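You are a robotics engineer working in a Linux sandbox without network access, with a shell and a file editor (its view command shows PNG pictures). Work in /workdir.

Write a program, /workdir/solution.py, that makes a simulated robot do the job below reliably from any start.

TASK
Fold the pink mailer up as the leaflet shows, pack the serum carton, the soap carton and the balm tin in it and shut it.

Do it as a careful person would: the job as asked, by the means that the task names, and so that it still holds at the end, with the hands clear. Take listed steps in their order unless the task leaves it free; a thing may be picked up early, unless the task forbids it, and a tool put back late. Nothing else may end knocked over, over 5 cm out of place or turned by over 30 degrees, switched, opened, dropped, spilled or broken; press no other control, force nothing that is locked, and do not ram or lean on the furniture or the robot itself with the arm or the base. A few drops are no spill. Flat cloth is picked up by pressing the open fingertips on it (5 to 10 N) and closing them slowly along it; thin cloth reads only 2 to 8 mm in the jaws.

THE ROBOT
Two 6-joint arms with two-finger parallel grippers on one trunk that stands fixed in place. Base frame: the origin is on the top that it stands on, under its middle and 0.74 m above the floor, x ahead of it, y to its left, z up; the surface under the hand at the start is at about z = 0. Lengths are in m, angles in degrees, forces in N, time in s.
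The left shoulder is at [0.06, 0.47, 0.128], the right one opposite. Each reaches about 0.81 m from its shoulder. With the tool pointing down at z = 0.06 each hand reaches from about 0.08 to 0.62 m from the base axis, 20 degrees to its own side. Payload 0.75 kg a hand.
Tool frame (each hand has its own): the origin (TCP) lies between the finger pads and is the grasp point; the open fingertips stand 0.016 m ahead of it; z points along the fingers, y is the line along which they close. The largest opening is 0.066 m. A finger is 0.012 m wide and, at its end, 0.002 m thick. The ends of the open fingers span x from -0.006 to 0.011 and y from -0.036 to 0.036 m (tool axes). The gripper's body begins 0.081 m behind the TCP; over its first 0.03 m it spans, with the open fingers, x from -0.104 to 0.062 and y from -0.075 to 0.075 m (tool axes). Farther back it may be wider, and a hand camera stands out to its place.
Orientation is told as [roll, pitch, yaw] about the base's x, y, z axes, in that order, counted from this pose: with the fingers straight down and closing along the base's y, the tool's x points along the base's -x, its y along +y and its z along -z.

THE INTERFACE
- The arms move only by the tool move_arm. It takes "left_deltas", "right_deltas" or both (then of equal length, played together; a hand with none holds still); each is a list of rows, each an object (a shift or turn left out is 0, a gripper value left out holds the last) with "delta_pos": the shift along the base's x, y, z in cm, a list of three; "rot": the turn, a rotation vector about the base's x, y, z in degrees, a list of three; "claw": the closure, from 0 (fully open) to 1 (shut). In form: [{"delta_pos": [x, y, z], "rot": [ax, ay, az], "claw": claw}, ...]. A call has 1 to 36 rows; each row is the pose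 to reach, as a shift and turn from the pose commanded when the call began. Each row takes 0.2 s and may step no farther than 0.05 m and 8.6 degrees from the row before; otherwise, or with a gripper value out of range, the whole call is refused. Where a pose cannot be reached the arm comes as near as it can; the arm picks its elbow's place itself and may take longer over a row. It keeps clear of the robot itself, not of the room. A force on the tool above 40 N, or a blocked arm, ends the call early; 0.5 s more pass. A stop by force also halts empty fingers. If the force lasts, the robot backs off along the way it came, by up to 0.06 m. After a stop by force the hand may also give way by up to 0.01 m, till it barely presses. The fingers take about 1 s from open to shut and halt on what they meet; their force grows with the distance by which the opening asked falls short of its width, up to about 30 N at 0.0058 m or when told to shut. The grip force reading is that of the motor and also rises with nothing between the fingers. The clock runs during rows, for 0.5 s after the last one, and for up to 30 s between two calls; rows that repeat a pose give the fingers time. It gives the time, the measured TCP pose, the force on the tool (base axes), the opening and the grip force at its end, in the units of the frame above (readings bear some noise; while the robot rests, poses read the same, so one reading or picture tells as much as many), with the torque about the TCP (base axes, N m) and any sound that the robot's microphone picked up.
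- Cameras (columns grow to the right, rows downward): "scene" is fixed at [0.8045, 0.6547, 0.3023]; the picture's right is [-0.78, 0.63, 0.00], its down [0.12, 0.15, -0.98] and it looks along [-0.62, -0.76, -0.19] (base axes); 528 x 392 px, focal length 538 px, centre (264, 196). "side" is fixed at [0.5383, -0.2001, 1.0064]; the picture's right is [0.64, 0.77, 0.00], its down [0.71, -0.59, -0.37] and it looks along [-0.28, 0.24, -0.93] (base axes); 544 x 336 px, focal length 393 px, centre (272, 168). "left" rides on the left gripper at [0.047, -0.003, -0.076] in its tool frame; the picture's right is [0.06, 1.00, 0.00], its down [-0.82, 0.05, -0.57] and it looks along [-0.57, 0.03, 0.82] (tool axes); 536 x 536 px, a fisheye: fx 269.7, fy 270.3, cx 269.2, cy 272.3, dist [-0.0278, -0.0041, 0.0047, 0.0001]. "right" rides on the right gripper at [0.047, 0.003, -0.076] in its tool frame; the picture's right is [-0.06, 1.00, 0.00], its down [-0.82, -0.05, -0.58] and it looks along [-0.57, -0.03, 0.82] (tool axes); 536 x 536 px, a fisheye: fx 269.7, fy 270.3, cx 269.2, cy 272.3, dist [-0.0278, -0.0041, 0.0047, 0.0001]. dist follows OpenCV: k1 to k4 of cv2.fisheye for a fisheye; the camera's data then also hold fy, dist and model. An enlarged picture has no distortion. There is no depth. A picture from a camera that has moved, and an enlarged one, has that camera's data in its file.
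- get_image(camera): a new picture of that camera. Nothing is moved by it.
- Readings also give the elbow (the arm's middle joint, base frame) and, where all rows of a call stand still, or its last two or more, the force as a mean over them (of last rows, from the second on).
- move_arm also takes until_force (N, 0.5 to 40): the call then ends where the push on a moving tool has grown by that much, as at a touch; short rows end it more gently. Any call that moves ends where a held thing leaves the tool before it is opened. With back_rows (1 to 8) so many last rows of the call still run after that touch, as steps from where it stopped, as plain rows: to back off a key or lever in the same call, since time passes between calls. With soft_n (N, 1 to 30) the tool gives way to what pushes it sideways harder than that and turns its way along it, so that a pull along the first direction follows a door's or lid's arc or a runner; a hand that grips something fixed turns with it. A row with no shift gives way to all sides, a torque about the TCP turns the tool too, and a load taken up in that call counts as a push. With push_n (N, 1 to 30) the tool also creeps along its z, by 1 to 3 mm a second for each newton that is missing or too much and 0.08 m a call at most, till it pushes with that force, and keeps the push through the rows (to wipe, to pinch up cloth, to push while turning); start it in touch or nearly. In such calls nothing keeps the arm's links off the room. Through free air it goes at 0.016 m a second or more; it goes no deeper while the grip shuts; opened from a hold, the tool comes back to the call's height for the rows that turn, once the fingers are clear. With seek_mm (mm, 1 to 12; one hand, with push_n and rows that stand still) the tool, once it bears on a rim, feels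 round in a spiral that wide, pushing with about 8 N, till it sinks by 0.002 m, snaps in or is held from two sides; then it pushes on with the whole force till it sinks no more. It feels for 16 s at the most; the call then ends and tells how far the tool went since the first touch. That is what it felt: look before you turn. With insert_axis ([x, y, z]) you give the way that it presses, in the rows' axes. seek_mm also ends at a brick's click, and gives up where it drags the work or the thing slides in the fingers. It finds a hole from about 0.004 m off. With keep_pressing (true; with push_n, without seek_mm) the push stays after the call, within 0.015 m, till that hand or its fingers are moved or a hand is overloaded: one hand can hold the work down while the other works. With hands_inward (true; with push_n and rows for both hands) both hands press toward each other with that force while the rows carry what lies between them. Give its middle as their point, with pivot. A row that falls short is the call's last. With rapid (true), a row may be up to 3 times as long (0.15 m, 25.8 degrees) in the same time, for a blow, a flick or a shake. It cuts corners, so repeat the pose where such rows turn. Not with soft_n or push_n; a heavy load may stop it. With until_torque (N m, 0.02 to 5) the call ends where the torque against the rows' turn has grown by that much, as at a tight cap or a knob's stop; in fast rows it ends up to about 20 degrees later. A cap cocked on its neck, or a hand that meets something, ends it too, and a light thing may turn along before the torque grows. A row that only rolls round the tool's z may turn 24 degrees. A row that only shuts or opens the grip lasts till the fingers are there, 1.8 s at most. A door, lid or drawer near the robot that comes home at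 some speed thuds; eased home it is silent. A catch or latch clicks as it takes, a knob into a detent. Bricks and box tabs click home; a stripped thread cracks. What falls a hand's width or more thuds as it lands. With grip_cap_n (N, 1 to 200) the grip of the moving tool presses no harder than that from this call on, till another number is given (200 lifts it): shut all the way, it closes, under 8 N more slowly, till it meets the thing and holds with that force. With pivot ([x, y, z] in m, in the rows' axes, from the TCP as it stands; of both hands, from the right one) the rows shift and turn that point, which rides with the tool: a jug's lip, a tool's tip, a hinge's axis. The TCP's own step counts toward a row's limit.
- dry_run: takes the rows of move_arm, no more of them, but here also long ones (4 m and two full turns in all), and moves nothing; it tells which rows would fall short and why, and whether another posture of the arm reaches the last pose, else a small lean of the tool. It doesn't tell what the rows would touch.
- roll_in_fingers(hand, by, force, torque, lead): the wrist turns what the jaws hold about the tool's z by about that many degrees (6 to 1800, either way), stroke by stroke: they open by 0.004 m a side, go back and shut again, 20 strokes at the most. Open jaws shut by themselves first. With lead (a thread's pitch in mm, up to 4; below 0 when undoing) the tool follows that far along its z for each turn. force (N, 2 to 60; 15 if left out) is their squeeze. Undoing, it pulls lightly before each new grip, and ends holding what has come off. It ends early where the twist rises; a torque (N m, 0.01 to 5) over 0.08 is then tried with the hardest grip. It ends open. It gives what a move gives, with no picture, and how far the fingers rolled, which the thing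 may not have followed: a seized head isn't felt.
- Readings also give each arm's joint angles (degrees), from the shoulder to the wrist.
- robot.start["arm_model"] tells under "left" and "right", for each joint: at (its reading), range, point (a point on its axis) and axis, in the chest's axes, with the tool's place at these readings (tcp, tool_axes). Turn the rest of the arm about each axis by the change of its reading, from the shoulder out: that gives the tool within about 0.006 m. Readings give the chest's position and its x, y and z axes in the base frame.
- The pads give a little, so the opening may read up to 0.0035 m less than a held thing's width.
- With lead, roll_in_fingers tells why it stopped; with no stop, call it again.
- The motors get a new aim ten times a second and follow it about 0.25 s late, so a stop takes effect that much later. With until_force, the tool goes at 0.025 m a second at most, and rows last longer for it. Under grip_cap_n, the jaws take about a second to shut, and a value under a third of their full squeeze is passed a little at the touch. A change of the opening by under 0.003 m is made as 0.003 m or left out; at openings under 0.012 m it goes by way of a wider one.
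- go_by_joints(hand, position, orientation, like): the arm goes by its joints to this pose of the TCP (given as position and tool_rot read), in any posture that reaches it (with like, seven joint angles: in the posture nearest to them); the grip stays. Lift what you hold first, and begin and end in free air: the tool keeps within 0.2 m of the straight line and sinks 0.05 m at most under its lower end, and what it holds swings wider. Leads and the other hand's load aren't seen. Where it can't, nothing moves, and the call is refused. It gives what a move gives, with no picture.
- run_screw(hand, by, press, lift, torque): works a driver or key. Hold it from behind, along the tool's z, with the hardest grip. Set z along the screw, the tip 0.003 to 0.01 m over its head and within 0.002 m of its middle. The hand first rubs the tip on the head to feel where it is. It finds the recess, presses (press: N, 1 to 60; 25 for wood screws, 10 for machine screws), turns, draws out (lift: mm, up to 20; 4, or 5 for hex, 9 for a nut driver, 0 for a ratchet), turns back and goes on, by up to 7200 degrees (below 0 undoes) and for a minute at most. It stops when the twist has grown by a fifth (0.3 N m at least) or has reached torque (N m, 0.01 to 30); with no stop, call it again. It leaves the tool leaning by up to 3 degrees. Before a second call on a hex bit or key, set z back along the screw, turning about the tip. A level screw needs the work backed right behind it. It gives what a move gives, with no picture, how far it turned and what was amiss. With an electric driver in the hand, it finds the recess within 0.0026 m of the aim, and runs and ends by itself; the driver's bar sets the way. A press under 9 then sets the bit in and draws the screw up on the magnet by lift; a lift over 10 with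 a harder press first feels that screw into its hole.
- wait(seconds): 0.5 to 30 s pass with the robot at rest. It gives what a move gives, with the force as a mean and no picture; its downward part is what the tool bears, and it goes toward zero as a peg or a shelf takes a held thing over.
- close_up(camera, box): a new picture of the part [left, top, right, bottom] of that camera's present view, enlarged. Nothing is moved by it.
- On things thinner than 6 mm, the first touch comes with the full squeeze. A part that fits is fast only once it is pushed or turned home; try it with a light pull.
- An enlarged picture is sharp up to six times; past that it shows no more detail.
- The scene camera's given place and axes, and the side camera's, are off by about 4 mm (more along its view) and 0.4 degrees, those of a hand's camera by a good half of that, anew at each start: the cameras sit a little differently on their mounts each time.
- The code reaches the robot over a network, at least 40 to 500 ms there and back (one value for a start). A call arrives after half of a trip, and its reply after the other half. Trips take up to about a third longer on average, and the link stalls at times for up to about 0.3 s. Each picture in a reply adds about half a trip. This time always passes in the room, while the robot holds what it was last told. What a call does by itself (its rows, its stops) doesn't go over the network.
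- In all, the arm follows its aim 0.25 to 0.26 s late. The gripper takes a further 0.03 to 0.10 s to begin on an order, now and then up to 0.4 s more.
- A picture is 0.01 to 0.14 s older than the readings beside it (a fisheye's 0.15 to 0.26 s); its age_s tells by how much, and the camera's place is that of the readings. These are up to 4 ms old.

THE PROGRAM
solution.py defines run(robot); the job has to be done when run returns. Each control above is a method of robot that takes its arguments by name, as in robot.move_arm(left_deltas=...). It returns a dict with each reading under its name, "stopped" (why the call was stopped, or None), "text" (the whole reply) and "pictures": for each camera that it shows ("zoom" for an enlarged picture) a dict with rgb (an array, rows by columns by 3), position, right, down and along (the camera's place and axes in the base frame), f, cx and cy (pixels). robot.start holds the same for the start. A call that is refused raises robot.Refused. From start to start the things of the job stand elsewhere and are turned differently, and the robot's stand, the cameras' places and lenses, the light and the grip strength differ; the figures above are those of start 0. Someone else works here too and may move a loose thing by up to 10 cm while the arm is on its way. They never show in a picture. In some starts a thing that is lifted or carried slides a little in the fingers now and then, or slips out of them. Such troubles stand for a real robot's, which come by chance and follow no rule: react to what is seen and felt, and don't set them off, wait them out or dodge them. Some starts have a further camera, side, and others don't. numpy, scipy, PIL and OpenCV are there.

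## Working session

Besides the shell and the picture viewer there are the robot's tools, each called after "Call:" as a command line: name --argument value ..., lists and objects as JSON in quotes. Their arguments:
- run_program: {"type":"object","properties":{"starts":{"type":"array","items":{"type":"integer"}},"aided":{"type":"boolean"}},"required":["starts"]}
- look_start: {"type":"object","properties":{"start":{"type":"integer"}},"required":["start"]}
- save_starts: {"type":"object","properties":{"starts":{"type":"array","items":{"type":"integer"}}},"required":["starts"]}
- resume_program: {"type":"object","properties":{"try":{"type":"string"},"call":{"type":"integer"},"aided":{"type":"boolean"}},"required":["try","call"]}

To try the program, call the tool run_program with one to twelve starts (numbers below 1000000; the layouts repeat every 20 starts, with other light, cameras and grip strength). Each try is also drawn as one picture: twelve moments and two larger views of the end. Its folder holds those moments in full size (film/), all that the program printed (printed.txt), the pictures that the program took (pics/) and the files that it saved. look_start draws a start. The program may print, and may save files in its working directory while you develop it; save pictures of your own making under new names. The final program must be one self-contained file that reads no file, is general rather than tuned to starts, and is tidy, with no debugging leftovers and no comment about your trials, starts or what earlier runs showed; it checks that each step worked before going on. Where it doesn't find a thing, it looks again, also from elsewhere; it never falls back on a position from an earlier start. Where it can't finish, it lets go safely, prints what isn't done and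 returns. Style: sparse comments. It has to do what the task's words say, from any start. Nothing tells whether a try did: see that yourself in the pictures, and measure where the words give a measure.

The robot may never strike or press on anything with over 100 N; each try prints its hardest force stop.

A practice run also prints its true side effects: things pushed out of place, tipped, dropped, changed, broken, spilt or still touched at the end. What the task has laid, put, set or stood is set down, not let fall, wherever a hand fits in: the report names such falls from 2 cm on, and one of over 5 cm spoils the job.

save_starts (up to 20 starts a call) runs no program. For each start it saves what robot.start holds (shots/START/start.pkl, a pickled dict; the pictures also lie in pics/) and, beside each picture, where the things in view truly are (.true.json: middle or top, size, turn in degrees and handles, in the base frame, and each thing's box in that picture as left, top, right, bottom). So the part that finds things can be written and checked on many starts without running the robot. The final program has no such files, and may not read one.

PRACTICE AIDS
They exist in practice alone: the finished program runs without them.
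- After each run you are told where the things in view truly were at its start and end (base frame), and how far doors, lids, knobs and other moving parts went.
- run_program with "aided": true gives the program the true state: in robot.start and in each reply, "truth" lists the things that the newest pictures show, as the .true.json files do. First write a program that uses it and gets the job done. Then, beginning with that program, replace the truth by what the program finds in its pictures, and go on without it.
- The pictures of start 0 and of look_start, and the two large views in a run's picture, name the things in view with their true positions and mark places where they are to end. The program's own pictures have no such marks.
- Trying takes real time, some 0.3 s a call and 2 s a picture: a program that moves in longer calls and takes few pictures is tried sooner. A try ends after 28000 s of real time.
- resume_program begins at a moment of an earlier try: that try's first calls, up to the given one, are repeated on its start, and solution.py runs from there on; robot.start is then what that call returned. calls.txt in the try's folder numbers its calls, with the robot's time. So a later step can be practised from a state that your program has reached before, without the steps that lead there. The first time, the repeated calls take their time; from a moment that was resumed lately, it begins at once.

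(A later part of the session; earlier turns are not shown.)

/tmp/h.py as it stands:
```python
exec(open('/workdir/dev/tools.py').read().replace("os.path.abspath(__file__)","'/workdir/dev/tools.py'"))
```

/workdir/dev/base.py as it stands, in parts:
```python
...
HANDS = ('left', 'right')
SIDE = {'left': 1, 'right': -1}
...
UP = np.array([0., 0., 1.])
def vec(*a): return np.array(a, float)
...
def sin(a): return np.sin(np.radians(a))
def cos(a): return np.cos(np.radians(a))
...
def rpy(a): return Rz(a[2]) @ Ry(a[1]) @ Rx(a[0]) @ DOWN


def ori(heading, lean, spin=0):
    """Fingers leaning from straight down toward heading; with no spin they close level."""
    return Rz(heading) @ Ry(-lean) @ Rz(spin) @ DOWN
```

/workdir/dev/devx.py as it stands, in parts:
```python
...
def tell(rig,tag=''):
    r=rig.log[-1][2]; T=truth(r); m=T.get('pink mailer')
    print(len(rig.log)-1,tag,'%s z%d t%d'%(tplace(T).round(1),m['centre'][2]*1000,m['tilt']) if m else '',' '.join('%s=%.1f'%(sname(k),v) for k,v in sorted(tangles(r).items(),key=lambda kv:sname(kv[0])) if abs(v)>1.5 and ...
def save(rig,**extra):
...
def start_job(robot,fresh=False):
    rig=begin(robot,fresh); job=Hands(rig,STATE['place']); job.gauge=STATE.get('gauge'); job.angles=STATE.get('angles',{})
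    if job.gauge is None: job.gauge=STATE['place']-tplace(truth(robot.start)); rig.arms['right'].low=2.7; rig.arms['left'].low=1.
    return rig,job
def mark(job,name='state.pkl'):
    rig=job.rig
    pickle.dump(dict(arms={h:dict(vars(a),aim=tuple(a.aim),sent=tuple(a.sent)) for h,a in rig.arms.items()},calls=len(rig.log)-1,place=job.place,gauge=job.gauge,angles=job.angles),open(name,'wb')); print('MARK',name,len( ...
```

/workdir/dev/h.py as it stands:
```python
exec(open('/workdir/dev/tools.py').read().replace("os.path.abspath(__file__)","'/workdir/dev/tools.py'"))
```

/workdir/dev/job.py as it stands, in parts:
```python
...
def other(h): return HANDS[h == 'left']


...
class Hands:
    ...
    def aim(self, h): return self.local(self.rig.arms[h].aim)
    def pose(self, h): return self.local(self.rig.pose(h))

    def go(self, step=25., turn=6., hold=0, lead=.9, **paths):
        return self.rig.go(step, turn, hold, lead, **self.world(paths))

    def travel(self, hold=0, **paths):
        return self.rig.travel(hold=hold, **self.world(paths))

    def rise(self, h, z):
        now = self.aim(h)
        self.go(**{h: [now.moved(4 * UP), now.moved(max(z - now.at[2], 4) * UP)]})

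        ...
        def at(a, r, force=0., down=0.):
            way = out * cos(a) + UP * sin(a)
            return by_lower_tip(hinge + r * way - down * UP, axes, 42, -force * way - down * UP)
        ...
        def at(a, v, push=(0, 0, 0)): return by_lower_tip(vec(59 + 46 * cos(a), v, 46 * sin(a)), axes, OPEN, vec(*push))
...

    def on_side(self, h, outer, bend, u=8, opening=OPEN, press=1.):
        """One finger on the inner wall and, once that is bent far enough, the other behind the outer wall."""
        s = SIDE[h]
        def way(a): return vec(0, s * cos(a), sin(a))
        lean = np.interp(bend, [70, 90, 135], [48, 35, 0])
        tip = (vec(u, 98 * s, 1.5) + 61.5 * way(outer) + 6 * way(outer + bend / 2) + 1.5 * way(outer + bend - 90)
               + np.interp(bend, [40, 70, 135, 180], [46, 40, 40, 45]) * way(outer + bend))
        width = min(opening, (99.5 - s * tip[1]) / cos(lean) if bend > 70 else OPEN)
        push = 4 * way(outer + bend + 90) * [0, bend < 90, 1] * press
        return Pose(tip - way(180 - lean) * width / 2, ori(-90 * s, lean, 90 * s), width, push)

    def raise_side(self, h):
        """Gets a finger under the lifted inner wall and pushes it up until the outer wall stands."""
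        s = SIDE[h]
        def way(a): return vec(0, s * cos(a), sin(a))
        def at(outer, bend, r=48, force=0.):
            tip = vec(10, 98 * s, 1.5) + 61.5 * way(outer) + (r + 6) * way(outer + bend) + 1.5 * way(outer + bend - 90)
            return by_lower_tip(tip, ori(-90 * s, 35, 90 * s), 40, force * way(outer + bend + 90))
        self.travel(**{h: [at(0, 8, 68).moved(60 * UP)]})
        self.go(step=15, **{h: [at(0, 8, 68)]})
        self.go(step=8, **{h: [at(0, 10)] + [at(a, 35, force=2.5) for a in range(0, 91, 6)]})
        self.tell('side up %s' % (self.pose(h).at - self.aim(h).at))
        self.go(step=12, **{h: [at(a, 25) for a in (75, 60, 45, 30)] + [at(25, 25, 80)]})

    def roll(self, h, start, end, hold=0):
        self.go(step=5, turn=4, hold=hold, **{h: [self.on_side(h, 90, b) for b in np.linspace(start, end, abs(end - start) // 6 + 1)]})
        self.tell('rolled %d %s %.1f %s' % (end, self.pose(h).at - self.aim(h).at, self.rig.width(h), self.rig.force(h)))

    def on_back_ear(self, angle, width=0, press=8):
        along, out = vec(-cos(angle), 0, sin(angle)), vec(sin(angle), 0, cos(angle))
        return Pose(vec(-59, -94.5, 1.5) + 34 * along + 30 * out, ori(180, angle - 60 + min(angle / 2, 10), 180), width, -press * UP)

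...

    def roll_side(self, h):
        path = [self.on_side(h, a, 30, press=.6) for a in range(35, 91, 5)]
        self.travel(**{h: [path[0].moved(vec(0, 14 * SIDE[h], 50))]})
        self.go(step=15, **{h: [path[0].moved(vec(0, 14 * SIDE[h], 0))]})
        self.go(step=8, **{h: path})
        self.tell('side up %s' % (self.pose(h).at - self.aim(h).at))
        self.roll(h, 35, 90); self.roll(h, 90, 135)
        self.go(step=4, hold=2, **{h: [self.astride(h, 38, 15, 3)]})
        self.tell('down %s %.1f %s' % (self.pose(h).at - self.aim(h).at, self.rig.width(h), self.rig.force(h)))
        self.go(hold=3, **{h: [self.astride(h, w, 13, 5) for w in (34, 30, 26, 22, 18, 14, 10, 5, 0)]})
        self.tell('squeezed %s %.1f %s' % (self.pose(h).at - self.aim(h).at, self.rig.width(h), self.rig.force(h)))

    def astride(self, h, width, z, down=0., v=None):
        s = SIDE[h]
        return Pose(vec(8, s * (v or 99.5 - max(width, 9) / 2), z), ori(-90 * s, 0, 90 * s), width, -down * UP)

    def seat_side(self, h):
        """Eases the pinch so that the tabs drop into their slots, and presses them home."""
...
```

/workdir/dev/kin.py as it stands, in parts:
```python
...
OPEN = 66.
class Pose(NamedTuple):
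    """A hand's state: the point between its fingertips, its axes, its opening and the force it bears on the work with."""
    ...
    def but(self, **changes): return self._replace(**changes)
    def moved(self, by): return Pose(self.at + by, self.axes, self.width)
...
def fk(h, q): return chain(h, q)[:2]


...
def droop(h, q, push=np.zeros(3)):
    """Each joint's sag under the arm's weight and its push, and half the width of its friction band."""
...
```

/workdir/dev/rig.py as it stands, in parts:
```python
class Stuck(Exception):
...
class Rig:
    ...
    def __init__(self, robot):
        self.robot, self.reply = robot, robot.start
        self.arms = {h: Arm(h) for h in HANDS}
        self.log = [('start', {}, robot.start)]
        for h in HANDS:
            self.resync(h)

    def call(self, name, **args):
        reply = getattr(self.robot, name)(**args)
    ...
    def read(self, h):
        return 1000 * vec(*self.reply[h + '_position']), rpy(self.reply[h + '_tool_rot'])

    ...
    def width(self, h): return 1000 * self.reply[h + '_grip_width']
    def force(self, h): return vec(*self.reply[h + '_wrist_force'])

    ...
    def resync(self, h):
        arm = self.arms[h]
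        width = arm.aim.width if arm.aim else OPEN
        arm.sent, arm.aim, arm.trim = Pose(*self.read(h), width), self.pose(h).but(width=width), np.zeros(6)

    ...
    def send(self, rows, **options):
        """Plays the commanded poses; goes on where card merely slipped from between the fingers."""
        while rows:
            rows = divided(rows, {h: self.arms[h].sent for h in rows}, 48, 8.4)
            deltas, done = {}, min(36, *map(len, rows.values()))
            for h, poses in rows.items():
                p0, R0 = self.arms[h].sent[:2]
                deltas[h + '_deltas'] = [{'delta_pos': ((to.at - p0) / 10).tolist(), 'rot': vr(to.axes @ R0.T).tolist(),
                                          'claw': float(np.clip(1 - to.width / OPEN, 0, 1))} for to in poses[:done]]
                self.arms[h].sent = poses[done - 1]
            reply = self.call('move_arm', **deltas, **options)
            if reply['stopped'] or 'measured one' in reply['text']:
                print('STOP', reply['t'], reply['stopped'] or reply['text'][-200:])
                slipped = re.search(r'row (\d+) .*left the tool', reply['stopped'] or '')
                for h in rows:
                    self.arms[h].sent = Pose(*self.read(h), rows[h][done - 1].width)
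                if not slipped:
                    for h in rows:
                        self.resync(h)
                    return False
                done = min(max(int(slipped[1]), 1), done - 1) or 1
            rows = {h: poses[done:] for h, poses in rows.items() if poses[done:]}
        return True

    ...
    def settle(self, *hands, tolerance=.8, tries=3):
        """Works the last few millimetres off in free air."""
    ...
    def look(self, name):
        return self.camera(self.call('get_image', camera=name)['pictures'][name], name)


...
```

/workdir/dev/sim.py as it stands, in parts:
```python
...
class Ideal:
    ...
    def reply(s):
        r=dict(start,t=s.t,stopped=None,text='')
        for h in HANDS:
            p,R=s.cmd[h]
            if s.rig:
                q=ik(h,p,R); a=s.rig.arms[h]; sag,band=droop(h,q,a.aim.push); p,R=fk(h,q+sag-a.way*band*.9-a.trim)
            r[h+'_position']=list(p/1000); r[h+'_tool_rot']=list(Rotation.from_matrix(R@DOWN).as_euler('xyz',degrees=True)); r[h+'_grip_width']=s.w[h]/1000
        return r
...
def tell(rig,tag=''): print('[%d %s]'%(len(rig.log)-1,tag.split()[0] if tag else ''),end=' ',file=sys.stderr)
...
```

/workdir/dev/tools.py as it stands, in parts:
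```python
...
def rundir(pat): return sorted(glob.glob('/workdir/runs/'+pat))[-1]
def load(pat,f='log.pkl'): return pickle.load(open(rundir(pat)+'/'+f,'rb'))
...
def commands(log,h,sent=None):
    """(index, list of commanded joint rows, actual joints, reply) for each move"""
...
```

View /workdir/runs/047_start4/film.png

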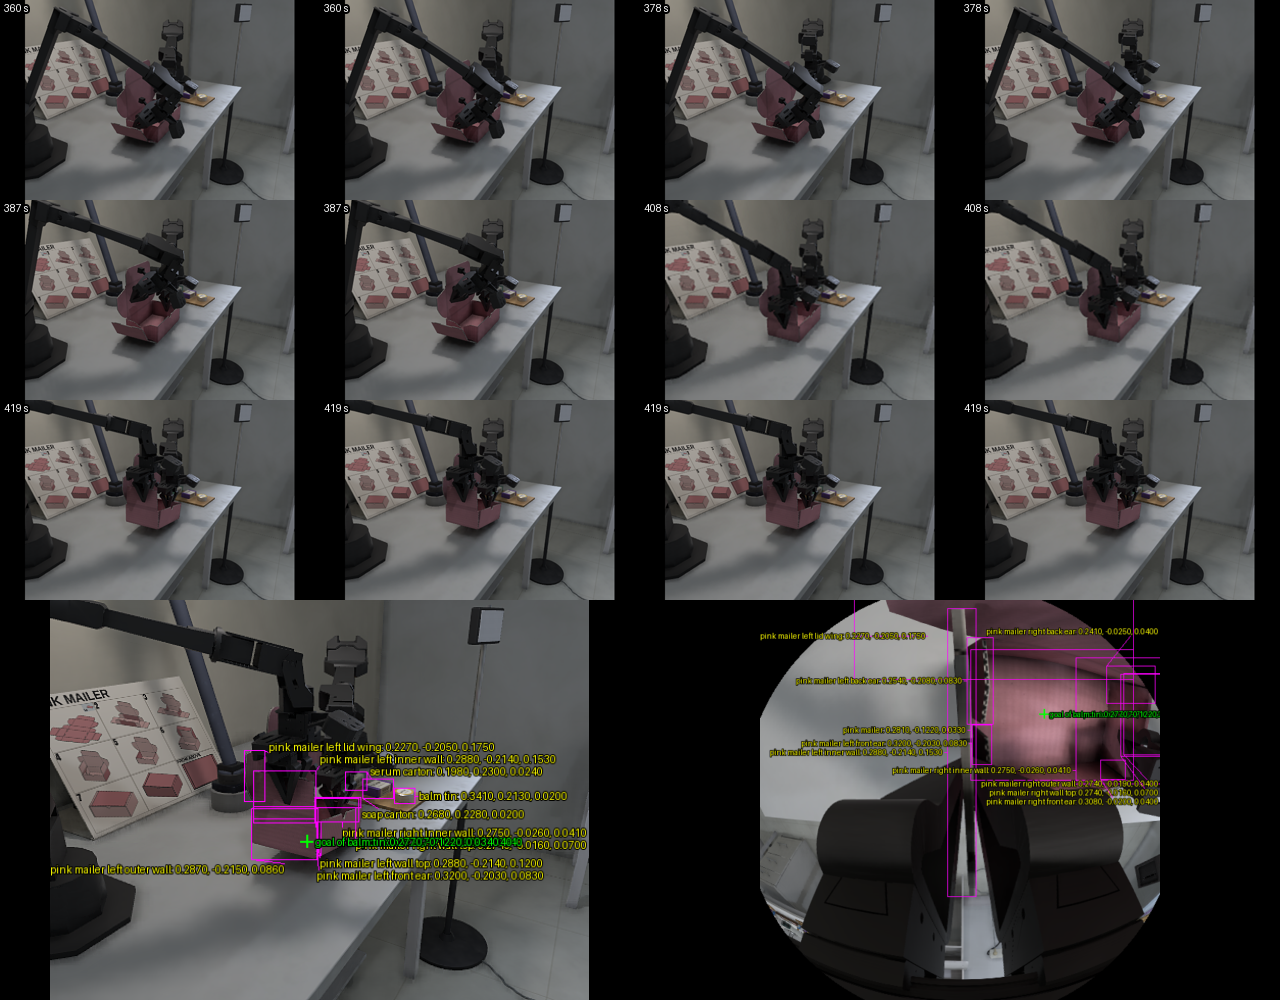

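```bash
cd /workdir/dev; python3 - <<'E'
s=open('job.py').read()
s=s.replace('''        path = [self.on_side(h, a, 30, press=.6) for a in range(35, 91, 5)]
        self.travel(**{h: [path[0].moved(vec(0, 14 * SIDE[h], 50))]})
        self.go(step=15, **{h: [path[0].moved(vec(0, 14 * SIDE[h], 0))]})
''','''        path = [self.on_side(h, a, 30, opening=np.interp(a, [40, 85], [20, OPEN]), press=.6) for a in range(20, 91, 5)]
        self.travel(**{h: [path[0].moved(vec(0, 18 * SIDE[h], 70))]})
        self.go(step=15, **{h: [path[0].moved(vec(0, 18 * SIDE[h], 0))]})
''')
open('job.py','w').write(s)
s=open('rig.py').read()
s=s.replace('''                        self.resync(h)
                    return False
''','''                        self.resync(h)
                    raise Stuck('a hand was stopped: %s' % reply['stopped'])
''')
open('rig.py','w').write(s)
E
cat > g9.py <<'E'
def run(robot):
    rig,job=start_job(robot); A=job.angles
    try:
        A.update({('outer',-1):35,('top',-1):1,('inner',-1):25})
        job.roll_side('right'); mark(job,'s7.pkl'); job.seat_side('right')
        job.rise('right',140); rig.look('scene'); job.tell()
    finally: mark(job); pickle.dump(rig.log,open('log.pkl','wb'))
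E
cd ..; ./mk g9.py '047*' s6.pkl; python3 dev/sim.py resume 2>&1 | grep -v "^$" | tail -40
```

```text
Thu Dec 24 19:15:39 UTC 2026
!! call 3 right 1 from in- row 16 at [-18. -41. -28.]
[3 side] 
!! call 4 right 0 from in- row 7 at [-31. -57. -60.]
[4 rolled] 
!! call 5 right 1 from in- row 3 at [-33. -75. -88.]
[5 rolled] 
!! call 6 right 6 from ou- row 5 at [  5. -21.   0.]
[6 down] 
!! call 7 right 1 from frea- row 8 at [ 2.  6. -8.]
[7 squeezed] 
!! call 8 right 1 from frea- row 0 at [-5.  6.  0.]
[8 eased] 
!! call 9 right 2 from ou- row 0 at [ -5. -14.   0.]
[13 pressed] [16 ] 
dry ok 16 calls 31 s
```

Call:
resume_program --try "047_start4" --call 191 --aided true

```text
start 4: the program crashed; ended at 407 s after 6 calls; force stops 1, the hardest at 42 N; side effects: mailer right side is still touched; mailer right inner is still touched; mailer left side is still touched; picture: runs/048_start4/film.png
truly, at the start (base frame, m): pink mailer middle [0.277, -0.128, 0.002], turned 93.0 degrees; serum carton middle [0.198, 0.23, 0.024], turned 88.0 degrees; pink mailer inside top [0.273, -0.128, 0.003], turned 93.0 degrees; soap carton middle [0.268, 0.228, 0.02], turned 81.0 degrees; balm tin middle [0.341, 0.213, 0.02], turned 85.0 degrees; pink mailer right outer wall middle [0.27, 0.001, 0.002], turned to -0.0 degrees (shut 90.0, open 0.0); pink mailer right front ear middle [0.358, -0.001, 0.002], turned to -0.0 degrees (shut 90.0, open 0.0); pink mailer front wall middle [0.366, -0.122, 0.002], turned to 0.0 degrees (shut 90.0, open 0.0); pink mailer right wall top middle [0.268, 0.035, 0.002], turned to 0.0 degrees (shut 90.0, open 0.0); pink mailer right back ear middle [0.182, -0.012, 0.002], turned to 0.0 degrees (shut 90.0, open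 0.0); pink mailer back wall middle [0.188, -0.133, 0.002], turned to -0.0 degrees (shut 90.0, open 0.0); pink mailer right inner wall middle [0.266, 0.068, 0.002], turned to 0.0 degrees (shut 90.0, open 0.0); order board middle [0.27, 0.224, 0.005], turned 85.0 degrees; pink mailer left outer wall middle [0.285, -0.256, 0.002], turned to -0.0 degrees (shut 90.0, open 0.0); pink mailer right lid wing middle [0.093, -0.029, 0.002], turned to 0.0 degrees (shut 90.0, open 0.0); pink mailer left front ear middle [0.373, -0.243, 0.002], turned to -0.0 degrees (shut 90.0, open 0.0)
truly, at the end (base frame, m): pink mailer middle [0.278, -0.116, 0.002], turned 94.0 degrees; serum carton middle [0.198, 0.23, 0.024], turned 88.0 degrees; pink mailer inside top [0.274, -0.117, 0.003], turned 94.0 degrees; soap carton middle [0.268, 0.228, 0.02], turned 81.0 degrees; balm tin middle [0.341, 0.213, 0.02], turned 85.0 degrees; pink mailer right outer wall middle [0.271, -0.018, 0.032], turned to 89.7 degrees (shut 90.0, open 0.0); pink mailer right inner wall middle [0.272, -0.025, 0.032], turned to 86.4 degrees (shut 90.0, open 0.0); pink mailer right wall top middle [0.272, -0.022, 0.062], turned to 94.0 degrees (shut 90.0, open 0.0); pink mailer left wall top middle [0.285, -0.218, 0.066], turned to -6.5 degrees (shut 90.0, open 0.0); pink mailer left outer wall middle [0.285, -0.216, 0.032], turned to 87.2 degrees (shut 90.0, open 0.0); pink mailer left front ear middle [0.318, -0.207, 0.031], turned to 93.9 degrees (shut 90.0, open 0.0); pink mailer left inner wall middle [0.285, -0.212, 0.099], turned to 21.2 degrees (shut 90.0, open 0.0); pink mailer right back ear middle [0.239, -0.024, 0.031], turned to 89.5 degrees (shut 90.0, open 0.0); pink mailer left back ear middle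 [0.251, -0.214, 0.031], turned to 89.7 degrees (shut 90.0, open 0.0); pink mailer front wall middle [0.338, -0.112, 0.032], turned to 88.4 degrees (shut 90.0, open 0.0); pink mailer left lid wing middle [0.225, -0.23, 0.121], turned to 0.2 degrees (shut 90.0, open 0.0)
truly, parts that move: pink mailer right outer wall turns from 90 (shut) to 0 (open) degrees: -0 at the start, -0 to 90.3 on the way, 89.7 at the end; pink mailer right front ear turns from 90 (shut) to 0 (open) degrees: -0 at the start, -0 to 89.8 on the way, 89.5 at the end; pink mailer front wall turns from 90 (shut) to 0 (open) degrees: 0 at the start, 0 to 88.4 on the way, 88.4 at the end; pink mailer right wall top turns from 90 (shut) to 0 (open) degrees: 0 at the start, 0 to 94 on the way, 94 at the end; pink mailer right back ear turns from 90 (shut) to 0 (open) degrees: 0 at the start, 0 to 89.8 on the way, 89.5 at the end; pink mailer back wall turns from 90 (shut) to 0 (open) degrees: -0 at the start, -0 to 89.4 on the way, 89.4 at the end; pink mailer right inner wall turns from 90 (shut) to 0 (open) degrees: 0 at the start, 0 to 86.7 on the way, 86.4 at the end; pink mailer left outer wall turns from 90 (shut) to 0 (open) degrees: -0 at the start, -0 to 87.6 on the way, 87.2 at the end
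3 side up [-1.2  1.   8.7] [ 278.  -118.     4.1] z2 t0 baea+=89.5 baea-=89.7 frea+=89.5 frea-=93.9 in+=86.7 in-=27.1 ou+=89.7 ou-=72.3 to+=93.8 to-=2.7
4 rolled 90 [-1.9 -3.   4.8] 57.3 [-0.8 -2.4 -1.2] [ 277.7 -117.     3.8] z2 t0 in-=18.9 ou-=80.9
5 rolled 135 [-2.4 -2.1  6.3] 37.8 [-2.1 -2.2 -1. ] [ 277.7 -117.     3.8] z3 t1 in+=86.4 ou+=90.3 ou-=82.9
STOP 406.5 stopped in row 8 (right hand): the force on the tool passed its limit at 42 N (the readings are from after the stop); the commanded pose is now the measured one
MARK state.pkl 6
Traceback (most recent call last):
  File "solution.py", line 803, in run
    job.roll_side('right'); mark(job,'s7.pkl'); job.seat_side('right')
    ~~~~~~~~~~~~~^^^^^^^^^
  File "solution.py", line 691, in roll_side
    self.go(step=4, hold=2, **{h: [self.astride(h, 38, 15, 3)]})
    ~~~~~~~^^^^^^^^^^^^^^^^^^^^^^^^^^^^^^^^^^^^^^^^^^^^^^^^^^^^^
  File "solution.py", line 547, in go
    return self.rig.go(step, turn, hold, lead, **self.world(paths))
           ~~~~~~~~~~~^^^^^^^^^^^^^^^^^^^^^^^^^^^^^^^^^^^^^^^^^^^^^
  File "solution.py", line 219, in go
    return self.send(rows)
           ~~~~~~~~~^^^^^^
  File "solution.py", line 200, in send
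    raise Stuck('a hand was stopped: %s' % reply['stopped'])
<run_path>.Stuck: a hand was stopped: stopped in row 8 (right hand): the force on the tool passed its limit at 42 N (the readings are from after the stop); the commanded pose is now the measured one
```

```bash
cd /workdir/dev; python3 -c "
exec(open('/workdir/dev/h.py').read())
np.set_printoptions(precision=2)
for pat,f in (('042*','s2.pkl'),('042*','s4.pkl'),('047*','s6.pkl')):
  S=load(pat,f)
  for h in HANDS: a=S['arms'][h]; print(h,a['trim'],a['way'],a['low'])
log=load('048*'); S=load('047*','s6.pkl')
for i,qs,q,r in commands(log,'right',S['arms']['right']['sent'][:2]):
    print(i,q,'dq',q-qs[-1],'sag',droop('right',q)[0],'band',droop('right',q)[1],'last',qs[-1]-qs[-3 if len(qs)>2 else 0])
"
```

```text
left [-0.03  0.14 -0.17  0.31  0.19 -0.22] [ 0.52 -0.38  1.   -0.38  0.31 -1.  ] 0.35907578260597894
right [0.05 0.   0.04 0.06 0.13 0.  ] [-1. -1. -1. -1.  1.  1.] 1.9304399820249887
left [-0.03  0.07 -0.01  0.31  0.26 -0.22] [-1. -1. -1. -1.  1.  1.] 0.7131456308285258
right [ 0.1   0.05 -0.04  0.14 -0.04  0.  ] [-1.  1. -1.  1.  1. -1.] 1.4654466607476868
left [-0.03  1.    0.84  0.31  0.07 -0.22] [ 0.07 -0.55  1.   -0.1  -1.    0.58] 0.7131456308285258
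right [ 0.1   0.05 -0.04  0.14 -0.04  0.  ] [ 1. -1. -1.  1.  1.  1.] 1.4654466607476868
1 [ -5.94 -12.38 134.48  49.68  73.72 -31.59] dq [-0.01 -0.13 -0.88 -0.68  1.91  1.43] sag [ 0.    0.45  0.59 -0.28 -0.08  0.06] band [0.26 0.4  0.55 0.3  0.2  0.35] last [ -8.45  -5.84   7.2    5.23  -5.43 -11.89]
2 [ -5.98  -2.17 140.71  54.05  63.56 -45.22] dq [-0.35 -1.53 -0.55 -1.25  2.06  1.88] sag [ 0.    0.51  0.46 -0.22 -0.13  0.06] band [0.26 0.43 0.55 0.28 0.25 0.35] last [ 0.    4.88  1.96  2.38 -4.05 -5.97]
3 [ 21.49  -5.72 136.7   63.52  50.35 -26.23] dq [-0.72 -1.25  0.59 -1.36  1.19  1.02] sag [ 0.    0.55  0.58 -0.2  -0.05  0.06] band [0.26 0.45 0.55 0.27 0.17 0.35] last [ 2.01  0.74 -0.41  1.02 -1.5   0.5 ]
4 [ 32.2   -1.68 132.47  48.05  40.24  -7.16] dq [-0.71 -0.4   0.61 -1.06  1.56  0.9 ] sag [ 0.    0.61  0.58 -0.13  0.04  0.04] band [0.26 0.48 0.55 0.25 0.16 0.35] last [  4.32  -0.41  -3.2  -13.66  -2.73  15.58]
5 [ 49.34   7.35 114.75   0.78  56.43  44.01] dq [-0.67 -1.    0.76  0.83  1.35 -1.08] sag [0.   0.76 0.6  0.05 0.05 0.  ] band [0.26 0.54 0.55 0.22 0.17 0.35] last [ 2.02  2.1  -2.71 -4.46  3.93  4.58]
6 [ 49.89   7.55 115.15   0.02  54.19  44.64] dq [-0.21 -3.44 -1.45  0.07  3.64 -0.55] sag [0.   0.77 0.6  0.05 0.06 0.  ] band [0.26 0.55 0.55 0.22 0.18 0.35] last [0. 0. 0. 0. 0. 0.]
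```

```bash
cd /workdir/dev; python3 -c "
exec(open('/workdir/dev/h.py').read())
np.set_printoptions(precision=2)
rd=lambda r,h:(1000*vec(*r[h+'_position']),rpy(r[h+'_tool_rot']))
l43=load('043*')
for i in range(5,12):
    r=l43[i][2]
    if 'right_position' in r: print(i,r['stopped'],rd(r,'right')[0],r['right_tool_rot'],r['right_wrist_force'],'|',rd(r,'left')[0])
sent=rd(l43[7][2],'right')
l47=load('047*')[:10]; l48=load('048*')
for i,qs,q,r in commands(l47+l48[1:],'right',sent):
    print(i,q,'dq',q-qs[-1],'sag',droop('right',q)[0],'band',droop('right',q)[1],'last',qs[-1]-qs[-3 if len(qs)>2 else 0])
"
```

```text
5 None [ 263.8 -212.2   40.4] [2.3, 42.0, 5.0] [-0.7, -0.3, 12.9] | [282.6 -42.5  52.3]
6 None [ 263.9 -212.2   40.3] [2.3, 42.0, 5.0] [-0.7, -1.2, 12.2] | [279.8 -42.2  18.8]
7 stopped in row 5 (left hand): the held thing left the tool; the commanded pose is now the measured one [ 264.  -212.3   40.3] [2.3, 42.0, 5.1] [0.4, 1.0, 0.1] | [278.9 -34.8  19.6]
8 None [ 263.9 -212.    40.6] [2.5, 42.1, 5.3] [0.4, 0.3, 1.5] | [279.8 -35.   25.9]
9 None [ 264.2 -211.8   40.8] [2.8, 42.1, 5.4] [0.4, 1.5, 0.8] | [280.8 -29.2  27.8]
7 [ 37.9   26.52 100.7   23.32  89.14  25.54] dq [-0.32  0.88 -0.35  0.01  0.03 -0.58] sag [ 0.    0.93  0.47 -0.11 -0.14  0.  ] band [0.26 0.62 0.55 0.24 0.26 0.35] last [0. 0. 0. 0. 0. 0.]
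8 [ 38.18  17.72  93.63  24.37 103.14  32.06] dq [-0.04  1.25 -0.05 -0.28  0.12 -0.01] sag [ 0.    0.89  0.56 -0.13 -0.13  0.  ] band [0.26 0.6  0.55 0.25 0.25 0.35] last [ 0.   -3.52 -3.69  0.68  6.57  2.96]
10 [ -5.94 -12.38 134.48  49.68  73.72 -31.59] dq [ 0.42  0.2  -0.32  0.23  0.16  0.48] sag [ 0.    0.45  0.59 -0.28 -0.08  0.06] band [0.26 0.4  0.55 0.3  0.2  0.35] last [ -8.56  -5.89   7.05   4.87  -5.34 -11.63]
11 [ -5.98  -2.17 140.71  54.05  63.56 -45.22] dq [ 0.07 -0.93 -0.18  0.21  0.52  0.47] sag [ 0.    0.51  0.46 -0.22 -0.13  0.06] band [0.26 0.43 0.55 0.28 0.25 0.35] last [ 0.    4.77  2.03  2.14 -4.15 -5.76]
12 [ 21.49  -5.72 136.7   63.52  50.35 -26.23] dq [-0.29 -0.64  0.87  0.   -0.45 -0.5 ] sag [ 0.    0.55  0.58 -0.2  -0.05  0.06] band [0.26 0.45 0.55 0.27 0.17 0.35] last [ 2.02  0.73 -0.39  0.99 -1.52  0.53]
13 [ 32.2   -1.68 132.47  48.05  40.24  -7.16] dq [-0.32  0.24  0.81 -0.16 -0.25 -0.2 ] sag [ 0.    0.61  0.58 -0.13  0.04  0.04] band [0.26 0.48 0.55 0.25 0.16 0.35] last [  4.34  -0.38  -3.21 -13.07  -2.57  15.04]
14 [ 49.34   7.35 114.75   0.78  56.43  44.01] dq [-0.4  -0.43  0.85 -0.11 -0.   -0.62] sag [0.   0.76 0.6  0.05 0.05 0.  ] band [0.26 0.54 0.55 0.22 0.17 0.35] last [ 2.04  2.1  -2.69 -4.41  3.83  4.57]
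15 [ 49.89   7.55 115.15   0.02  54.19  44.64] dq [ 0.05 -2.81 -1.43 -0.92  2.3   0.01] sag [0.   0.77 0.6  0.05 0.06 0.  ] band [0.26 0.55 0.55 0.22 0.18 0.35] last [0. 0. 0. 0. 0. 0.]
```

```bash
cd /workdir/dev; python3 - <<'E'
s=open('rig.py').read()
a=s.index("            if reply['stopped'] or 'measured one'"); b=s.index("            rows = {h: poses[done:] for h")
s=s[:a]+'''            if reply['stopped'] or 'measured one' in reply['text']:
                print('STOP', reply['t'], reply['stopped'] or reply['text'][-200:])
                slipped = re.search(r'row (\\d+) .*left the tool', reply['stopped'] or '')
                if not (slipped and self.sliding):
                    for h in HANDS:
                        self.resync(h)
                    raise Stuck('a hand was stopped: %s' % reply['stopped'])
                count, done = max(map(len, rows.values())), max(min(int(slipped[1]), done) - 1, 0)
                for h, arm in self.arms.items():
                    rows.setdefault(h, [arm.sent] * count)
                    arm.sent = Pose(*self.read(h), rows[h][done].width)
'''+s[b:]
s=s.replace("        self.log = [('start', {}, robot.start)]\n","        self.log = [('start', {}, robot.start)]\n        self.sliding = True\n")
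open('rig.py','w').write(s)
s=open('job.py').read()
s=s.replace("np.interp(bend, [40, 70, 135, 180], [46, 40, 40, 45])","np.interp(bend, [30, 70, 135], [36, 40, 40])")
s=s.replace("def at(outer, bend, r=48, force=0.):","def at(outer, bend, r=38, force=0.):").replace("[at(0, 10)] + [at(a, 35","[at(0, 10, 46)] + [at(a, 35")
open('job.py','w').write(s)
E
python3 -c "
exec(open('/workdir/dev/h.py').read())
rd=lambda r,h:(1000*vec(*r[h+'_position']),rpy(r[h+'_tool_rot']))
sent=rd(load('043*')[7][2],'right')
for i,qs,q,r in commands(load('047*')[:10],'right',sent): last=qs[-1]
S=load('047*','s6.pkl'); t=S['arms']['right']['sent']; S['arms']['right']['sent']=(*fk('right',last),*t[2:]); pickle.dump(S,open(rundir('047*')+'/s6.pkl','wb'))
"; cd ..; ./mk g9.py '047*' s6.pkl; python3 dev/sim.py resume 2>&1 | grep -v "^$" | tail -1
```

```text
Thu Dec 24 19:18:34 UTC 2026
dry ok 16 calls 30 s
```

Call:
resume_program --try "047_start4" --call 191 --aided true

```text
start 4: the program ran to its end; ended at 424 s after 19 calls; force stops 0; side effects: mailer right side is still touched; mailer right inner is still touched; picture: runs/049_start4/film.png
truly, at the start (base frame, m): pink mailer middle [0.277, -0.128, 0.002], turned 93.0 degrees; serum carton middle [0.198, 0.23, 0.024], turned 88.0 degrees; pink mailer inside top [0.273, -0.128, 0.003], turned 93.0 degrees; soap carton middle [0.268, 0.228, 0.02], turned 81.0 degrees; balm tin middle [0.341, 0.213, 0.02], turned 85.0 degrees; pink mailer right outer wall middle [0.27, 0.001, 0.002], turned to -0.0 degrees (shut 90.0, open 0.0); pink mailer right front ear middle [0.358, -0.001, 0.002], turned to -0.0 degrees (shut 90.0, open 0.0); pink mailer front wall middle [0.366, -0.122, 0.002], turned to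 0.0 degrees (shut 90.0, open 0.0); pink mailer right wall top middle [0.268, 0.035, 0.002], turned to 0.0 degrees (shut 90.0, open 0.0); pink mailer right back ear middle [0.182, -0.012, 0.002], turned to 0.0 degrees (shut 90.0, open 0.0); pink mailer back wall middle [0.188, -0.133, 0.002], turned to -0.0 degrees (shut 90.0, open 0.0); pink mailer right inner wall middle [0.266, 0.068, 0.002], turned to 0.0 degrees (shut 90.0, open 0.0); order board middle [0.27, 0.224, 0.005], turned 85.0 degrees; pink mailer left outer wall middle [0.285, -0.256, 0.002], turned to -0.0 degrees (shut 90.0, open 0.0); pink mailer right lid wing middle [0.093, -0.029, 0.002], turned to 0.0 degrees (shut 90.0, open 0.0); pink mailer left front ear middle [0.373, -0.243, 0.002], turned to -0.0 degrees (shut 90.0, open 0.0)
truly, at the end (base frame, m): pink mailer middle [0.277, -0.118, 0.002], turned 94.0 degrees; serum carton middle [0.198, 0.23, 0.024], turned 88.0 degrees; pink mailer inside top [0.273, -0.118, 0.003], turned 94.0 degrees; soap carton middle [0.268, 0.228, 0.02], turned 81.0 degrees; balm tin middle [0.341, 0.213, 0.02], turned 85.0 degrees; pink mailer right outer wall middle [0.27, -0.019, 0.032], turned to 89.6 degrees (shut 90.0, open 0.0); pink mailer right inner wall middle [0.271, -0.026, 0.032], turned to 86.8 degrees (shut 90.0, open 0.0); pink mailer right wall top middle [0.271, -0.023, 0.062], turned to 93.7 degrees (shut 90.0, open 0.0); pink mailer right front ear middle [0.304, -0.021, 0.031], turned to 89.5 degrees (shut 90.0, open 0.0); pink mailer right back ear middle [0.237, -0.025, 0.031], turned to 89.5 degrees (shut 90.0, open 0.0); pink mailer left lid wing middle [0.223, -0.231, 0.121], turned to 0.2 degrees (shut 90.0, open 0.0); pink mailer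 left inner wall middle [0.284, -0.231, 0.068], turned to 74.6 degrees (shut 90.0, open 0.0); pink mailer right lid wing middle [0.209, -0.012, 0.121], turned to 1.0 degrees (shut 90.0, open 0.0); pink mailer front wall middle [0.336, -0.114, 0.032], turned to 88.6 degrees (shut 90.0, open 0.0); pink mailer left wall top middle [0.286, -0.257, 0.051], turned to 29.0 degrees (shut 90.0, open 0.0); pink mailer back wall middle [0.217, -0.122, 0.032], turned to 89.4 degrees (shut 90.0, open 0.0)
truly, parts that move: pink mailer right outer wall turns from 90 (shut) to 0 (open) degrees: -0 at the start, -0 to 89.8 on the way, 89.6 at the end; pink mailer right front ear turns from 90 (shut) to 0 (open) degrees: -0 at the start, -0 to 89.5 on the way, 89.5 at the end; pink mailer front wall turns from 90 (shut) to 0 (open) degrees: 0 at the start, 0 to 88.6 on the way, 88.6 at the end; pink mailer right wall top turns from 90 (shut) to 0 (open) degrees: 0 at the start, 0 to 93.8 on the way, 93.7 at the end; pink mailer right back ear turns from 90 (shut) to 0 (open) degrees: 0 at the start, 0 to 89.5 on the way, 89.5 at the end; pink mailer back wall turns from 90 (shut) to 0 (open) degrees: -0 at the start, -0 to 89.4 on the way, 89.4 at the end; pink mailer right inner wall turns from 90 (shut) to 0 (open) degrees: 0 at the start, 0 to 86.8 on the way, 86.8 at the end; pink mailer left outer wall turns from 90 (shut) to 0 (open) degrees: -0 at the start, -0 to 90.5 on the way, 48.6 at the end
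3 side up [2.  4.2 5.6] [ 278.  -118.     4.1] z2 t0 baea+=89.5 baea-=89.7 frea-=93.9 front=88.3 in+=86.7 in-=41.1 ou+=89.7 ou-=82.2 to+=93.8
4 rolled 90 [1.3 1.7 2.8] 55.4 [-0.5 -0.7  0.4] [ 278.  -118.     4.1] z2 t0 baea-=90.1 in-=76.5 ou-=90.1
5 rolled 135 [1.5 2.4 4.1] 36.2 [-1.2 -0.7  1.9] [ 278.  -117.3    4.1] z2 t0 in-=121.8 ou-=90.4
6 down [2.5 1.3 3.9] 36.5 [0.9 0.  2.2] [ 278.  -117.2    4. ] z2 t0 back=89.3 baea-=89.5 frea-=89.5 in-=138.0 ou-=89.7
7 squeezed [0.8 2.7 1.8] 8.3 [ 2.3  4.  -1.7] [ 277.  -117.4    3.5] z2 t0 baea-=89.9 frea-=89.9 in-=121.4 ou-=90.5
MARK s7.pkl 7
8 eased [ 277.  -117.9    3.6] z2 t0 in-=121.7
16 pressed [ 0.1 -0.3 -1.7] [ 0.6  0.7 31.5] [ 276.8 -118.     3.8] z2 t0 baea-=89.1 frea-=89.3 in-=89.5 ou-=48.2
19  [ 277.  -117.9    4. ] z2 t0 in-=74.6 to-=29.0
MARK state.pkl 19
```

```bash
cd /workdir/dev; python3 - <<'E'
s=open('job.py').read()
a=s.index("    def on_side(self"); b=s.index("    def raise_side(self")
s=s[:a]+'''    def on_side(self, h, u, outer, top, inner, r, lean, width, force):
        """The upper fingertip on the inner wall, r from its crease."""
        s = SIDE[h]
        def way(a): return vec(0, s * cos(a), sin(a))
        total = outer + top + inner
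        tip = vec(u, 98 * s, 1.5) + 61.5 * way(outer) + 6 * way(outer + top) + r * way(total) + 1.5 * way(total - 90)
        return Pose(tip - way(180 - lean) * width / 2, ori(-90 * s, lean, 90 * s), width, force * way(total + 90))

    def along_side(self, h, u, stages, rows, hold=0):
        """Passes these stages of the side's folding, while the other hand bears against the push."""
        stages = vec(*stages)
        steps = np.linspace(0, len(stages) - 1, rows + 1)
        path = [self.on_side(h, u, *[np.interp(t, range(len(stages)), column) for column in stages.T]) for t in steps]
        holder = self.aim(other(h))
        against = [holder.but(push=holder.push * UP - to.push * [0, .8, 0]) for to in path]
        self.go(step=8, hold=hold, **{h: path, other(h): against})
        self.tell('%s %s %.1f %s' % (stages[-1], self.pose(h).at - self.aim(h).at, self.rig.width(h), self.rig.force(h)))

    def crease_top(self, h, u):
        """Pushes so near the two creases that the outer one has to give."""
        self.along_side(h, u, [(80, 5, 25, 30, 48, 40, 2), (88, 5, 20, 10, 48, 40, 2)], 6)
        self.rig.settle(h, tries=2)
        self.tell('near %s' % (self.pose(h).at - self.aim(h).at))
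        self.along_side(h, u, [(90, 5, 20, 10, 48, 40, 2), (90, 10, 25, 10, 48, 40, 13), (90, 50, 25, 10, 45, 40, 14)], 10)
        self.along_side(h, u, [(90, 50, 25, 10, 45, 40, 14), (90, 100, 25, 10, 22, 40, 15)], 8, 6)

'''+s[b:]
a=s.index("    def roll(self"); b=s.index("    def on_back_ear(self")
s=s[:a]+s[b:]
a=s.index("    def roll_side(self"); b=s.index("        self.go(step=4, hold=2, **{h: [self.astride(h, 38, 15, 3)]})")
s=s[:a]+'''    def roll_side(self, h):
        start = self.on_side(h, 8, 20, 5, 25, 36, 48, 20, 0).moved(vec(0, 18 * SIDE[h], 0))
        self.travel(**{h: [start.moved(70 * UP)]})
        self.go(step=15, **{h: [start]})
        self.along_side(h, 8, [(20, 5, 25, 36, 48, 20, 0), (50, 5, 25, 36, 48, 20, 2), (80, 5, 25, 30, 48, 40, 2)], 12)
        self.crease_top(h, 8)
        self.along_side(h, 8, [(90, 100, 25, 10, 22, 40, 12), (90, 90, 25, 22, 15, 45, 6), (90, 95, 40, 40, 0, 38, 4)], 10)
'''+s[b:]
open('job.py','w').write(s)
E
cat > g9.py <<'E'
def run(robot):
    rig,job=start_job(robot); A=job.angles
    try:
        for k in ('outer','top','inner'): A.pop((k,-1),0)
        job.roll_side('right'); mark(job,'s7.pkl'); job.seat_side('right')
        job.rise('right',140); rig.look('scene'); job.tell()
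    finally: mark(job); pickle.dump(rig.log,open('log.pkl','wb'))
E
sed -i 's/if abs(v)>1.5 and abs(v-_last.get(k,0))>.25/if abs(v-_last.get(k,0))>.7/' devx.py
sed -i 's/; _last.update(tangles(r)); /; _last.update({k:v for k,v in tangles(r).items() if abs(v-_last.get(k,0))>.7}); /' devx.py
cd ..; ./mk g9.py '047*' s6.pkl; python3 dev/sim.py resume 2>&1 | grep -v "^$" | tail -30
```

```text
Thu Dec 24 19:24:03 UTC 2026
!! call 3 left 1 from ou+ row 16 at [ -6.  -2. -24.]
[3 [80.] 
!! call 4 left 1 from ou+ row 6 at [-18.  -3. -28.]
[4 [88.] [4 near] 
!! call 5 left 0 from in+ row 5 at [  9.  -8. -12.]
[5 [90.] 
!! call 6 left 1 from in+ row 8 at [-10.  -8. -12.]
[6 [] 
!! call 7 left 1 from in+ row 5 at [ -5. -10. -16.]
!! call 7 right 6 from frea- row 10 at [ -5. -19.  -0.]
[7 [90.] [8 down] 
!! call 9 right 1 from frea- row 8 at [ 2.  6. -8.]
[9 squeezed] 
!! call 10 right 1 from frea- row 0 at [-5.  6. -0.]
[10 eased] 
!! call 11 right 7 from frea- row 0 at [ 2. 12. -0.]
[15 pressed] [18 ] 
dry ok 18 calls 35 s
```

Call:
resume_program --try "047_start4" --call 191 --aided true

```text
start 4: the program crashed; ended at 411 s after 10 calls; force stops 1, the hardest at 42 N; side effects: mailer right side is still touched; mailer right inner is still touched; mailer left side is still touched; mailer left inner is still touched; picture: runs/050_start4/film.png
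truly, at the start (base frame, m): pink mailer middle [0.277, -0.128, 0.002], turned 93.0 degrees; serum carton middle [0.198, 0.23, 0.024], turned 88.0 degrees; pink mailer inside top [0.273, -0.128, 0.003], turned 93.0 degrees; soap carton middle [0.268, 0.228, 0.02], turned 81.0 degrees; balm tin middle [0.341, 0.213, 0.02], turned 85.0 degrees; pink mailer right outer wall middle [0.27, 0.001, 0.002], turned to -0.0 degrees (shut 90.0, open 0.0); pink mailer right front ear middle [0.358, -0.001, 0.002], turned to -0.0 degrees (shut 90.0, open 0.0); pink mailer front wall middle [0.366, -0.122, 0.002], turned to 0.0 degrees (shut 90.0, open 0.0); pink mailer right wall top middle [0.268, 0.035, 0.002], turned to 0.0 degrees (shut 90.0, open 0.0); pink mailer right back ear middle [0.182, -0.012, 0.002], turned to 0.0 degrees (shut 90.0, open 0.0); pink mailer back wall middle [0.188, -0.133, 0.002], turned to -0.0 degrees (shut 90.0, open 0.0); pink mailer right inner wall middle [0.266, 0.068, 0.002], turned to 0.0 degrees (shut 90.0, open 0.0); order board middle [0.27, 0.224, 0.005], turned 85.0 degrees; pink mailer left outer wall middle [0.285, -0.256, 0.002], turned to -0.0 degrees (shut 90.0, open 0.0); pink mailer right lid wing middle [0.093, -0.029, 0.002], turned to 0.0 degrees (shut 90.0, open 0.0); pink mailer left front ear middle [0.373, -0.243, 0.002], turned to -0.0 degrees (shut 90.0, open 0.0)
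truly, at the end (base frame, m): pink mailer middle [0.281, -0.115, 0.002], turned 94.0 degrees; serum carton middle [0.198, 0.23, 0.024], turned 88.0 degrees; pink mailer inside top [0.277, -0.116, 0.003], turned 94.0 degrees; soap carton middle [0.268, 0.228, 0.02], turned 81.0 degrees; balm tin middle [0.341, 0.213, 0.02], turned 85.0 degrees; pink mailer right outer wall middle [0.274, -0.017, 0.032], turned to 90.0 degrees (shut 90.0, open 0.0); pink mailer right inner wall middle [0.275, -0.024, 0.032], turned to 86.7 degrees (shut 90.0, open 0.0); pink mailer left inner wall middle [0.286, -0.186, 0.053], turned to 113.6 degrees (shut 90.0, open 0.0); pink mailer right wall top middle [0.275, -0.021, 0.062], turned to 93.7 degrees (shut 90.0, open 0.0); pink mailer left wall top middle [0.288, -0.212, 0.066], turned to 8.0 degrees (shut 90.0, open 0.0); pink mailer left outer wall middle [0.288, -0.213, 0.032], turned to 91.0 degrees (shut 90.0, open 0.0); pink mailer left front ear middle [0.321, -0.197, 0.03], turned to 114.9 degrees (shut 90.0, open 0.0); pink mailer right back ear middle [0.241, -0.023, 0.031], turned to 89.6 degrees (shut 90.0, open 0.0); pink mailer left back ear middle [0.252, -0.204, 0.031], turned to 109.5 degrees (shut 90.0, open 0.0); pink mailer front wall middle [0.339, -0.111, 0.032], turned to 91.3 degrees (shut 90.0, open 0.0); pink mailer left lid wing middle [0.228, -0.229, 0.121], turned to 0.2 degrees (shut 90.0, open 0.0)
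truly, parts that move: pink mailer right outer wall turns from 90 (shut) to 0 (open) degrees: -0 at the start, -0 to 90 on the way, 90 at the end; pink mailer right front ear turns from 90 (shut) to 0 (open) degrees: -0 at the start, -0 to -0 on the way, -0 at the end; pink mailer front wall turns from 90 (shut) to 0 (open) degrees: 0 at the start, 0 to 91.3 on the way, 91.3 at the end; pink mailer right wall top turns from 90 (shut) to 0 (open) degrees: 0 at the start, 0 to 93.8 on the way, 93.7 at the end; pink mailer right back ear turns from 90 (shut) to 0 (open) degrees: 0 at the start, 0 to 89.6 on the way, 89.6 at the end; pink mailer back wall turns from 90 (shut) to 0 (open) degrees: -0 at the start, -0 to 89.4 on the way, 89.4 at the end; pink mailer right inner wall turns from 90 (shut) to 0 (open) degrees: 0 at the start, 0 to 86.8 on the way, 86.7 at the end; pink mailer left outer wall turns from 90 (shut) to 0 (open) degrees: -0 at the start, -0 to 91 on the way, 91 at the end
3 [80.  5. 25. 30. 48. 40.  2.] [2.1 3.8 5.2] 40.2 [-1.3 -0.9  0.3] [ 278.3 -119.     3.8] z2 t0 baea+=89.6 baea-=89.7 frea-=93.9 front=88.3 in+=86.7 in-=34.2 ou+=90.0 ou-=77.7 to+=93.8 wi+=1.0
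4 [88.  5. 20. 10. 48. 40.  2.] [2.6 5.3 8.3] 40.5 [ 0.  -0.7  4.5] [ 278.3 -119.     3.8] z2 t0 in-=59.8 ou-=71.4
6 near [ 0.4 -0.8 -0.8] [ 278.3 -119.     3.8] z2 t0 in-=79.2 ou-=64.5
7 [90. 50. 25. 10. 45. 40. 14.] [-9.4 -0.3 -9.6] 41.3 [-3.  -2.7 10.6] [ 271.8 -121.8    3.3] z2 t0 frea-=100.0 in-=108.4 ou-=74.7
8 [ 90. 100.  25.  10.  22.  40.  15.] [-6.5 -0.3  2.4] 42.4 [-9.9  2.8 26.2] [ 275.  -119.3    3. ] z2 t0 frea-=95.0 in-=109.7
9 [90. 95. 40. 40.  0. 38.  4.] [ 3.6  3.5 16.3] 37.8 [-8.  -5.2 28.1] [ 281.  -115.3    4.1] z2 t0 frea-=116.7 front=91.3 in-=111.5 ou-=89.4
STOP 411.2 stopped in row 5 (right hand): the force on the tool passed its limit at 42 N (the readings are from after the stop); the commanded pose is now the measured one
MARK state.pkl 10
Traceback (most recent call last):
  File "solution.py", line 816, in run
    job.roll_side('right'); mark(job,'s7.pkl'); job.seat_side('right')
    ~~~~~~~~~~~~~^^^^^^^^^
  File "solution.py", line 704, in roll_side
    self.go(step=4, hold=2, **{h: [self.astride(h, 38, 15, 3)]})
    ~~~~~~~^^^^^^^^^^^^^^^^^^^^^^^^^^^^^^^^^^^^^^^^^^^^^^^^^^^^^
  File "solution.py", line 549, in go
    return self.rig.go(step, turn, hold, lead, **self.world(paths))
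           ~~~~~~~~~~~^^^^^^^^^^^^^^^^^^^^^^^^^^^^^^^^^^^^^^^^^^^^^
  File "solution.py", line 221, in go
    return self.send(rows)
           ~~~~~~~~~^^^^^^
  File "solution.py", line 199, in send
    raise Stuck('a hand was stopped: %s' % reply['stopped'])
<run_path>.Stuck: a hand was stopped: stopped in row 5 (right hand): the force on the tool passed its limit at 42 N (the readings are from after the stop); the commanded pose is now the measured one
```

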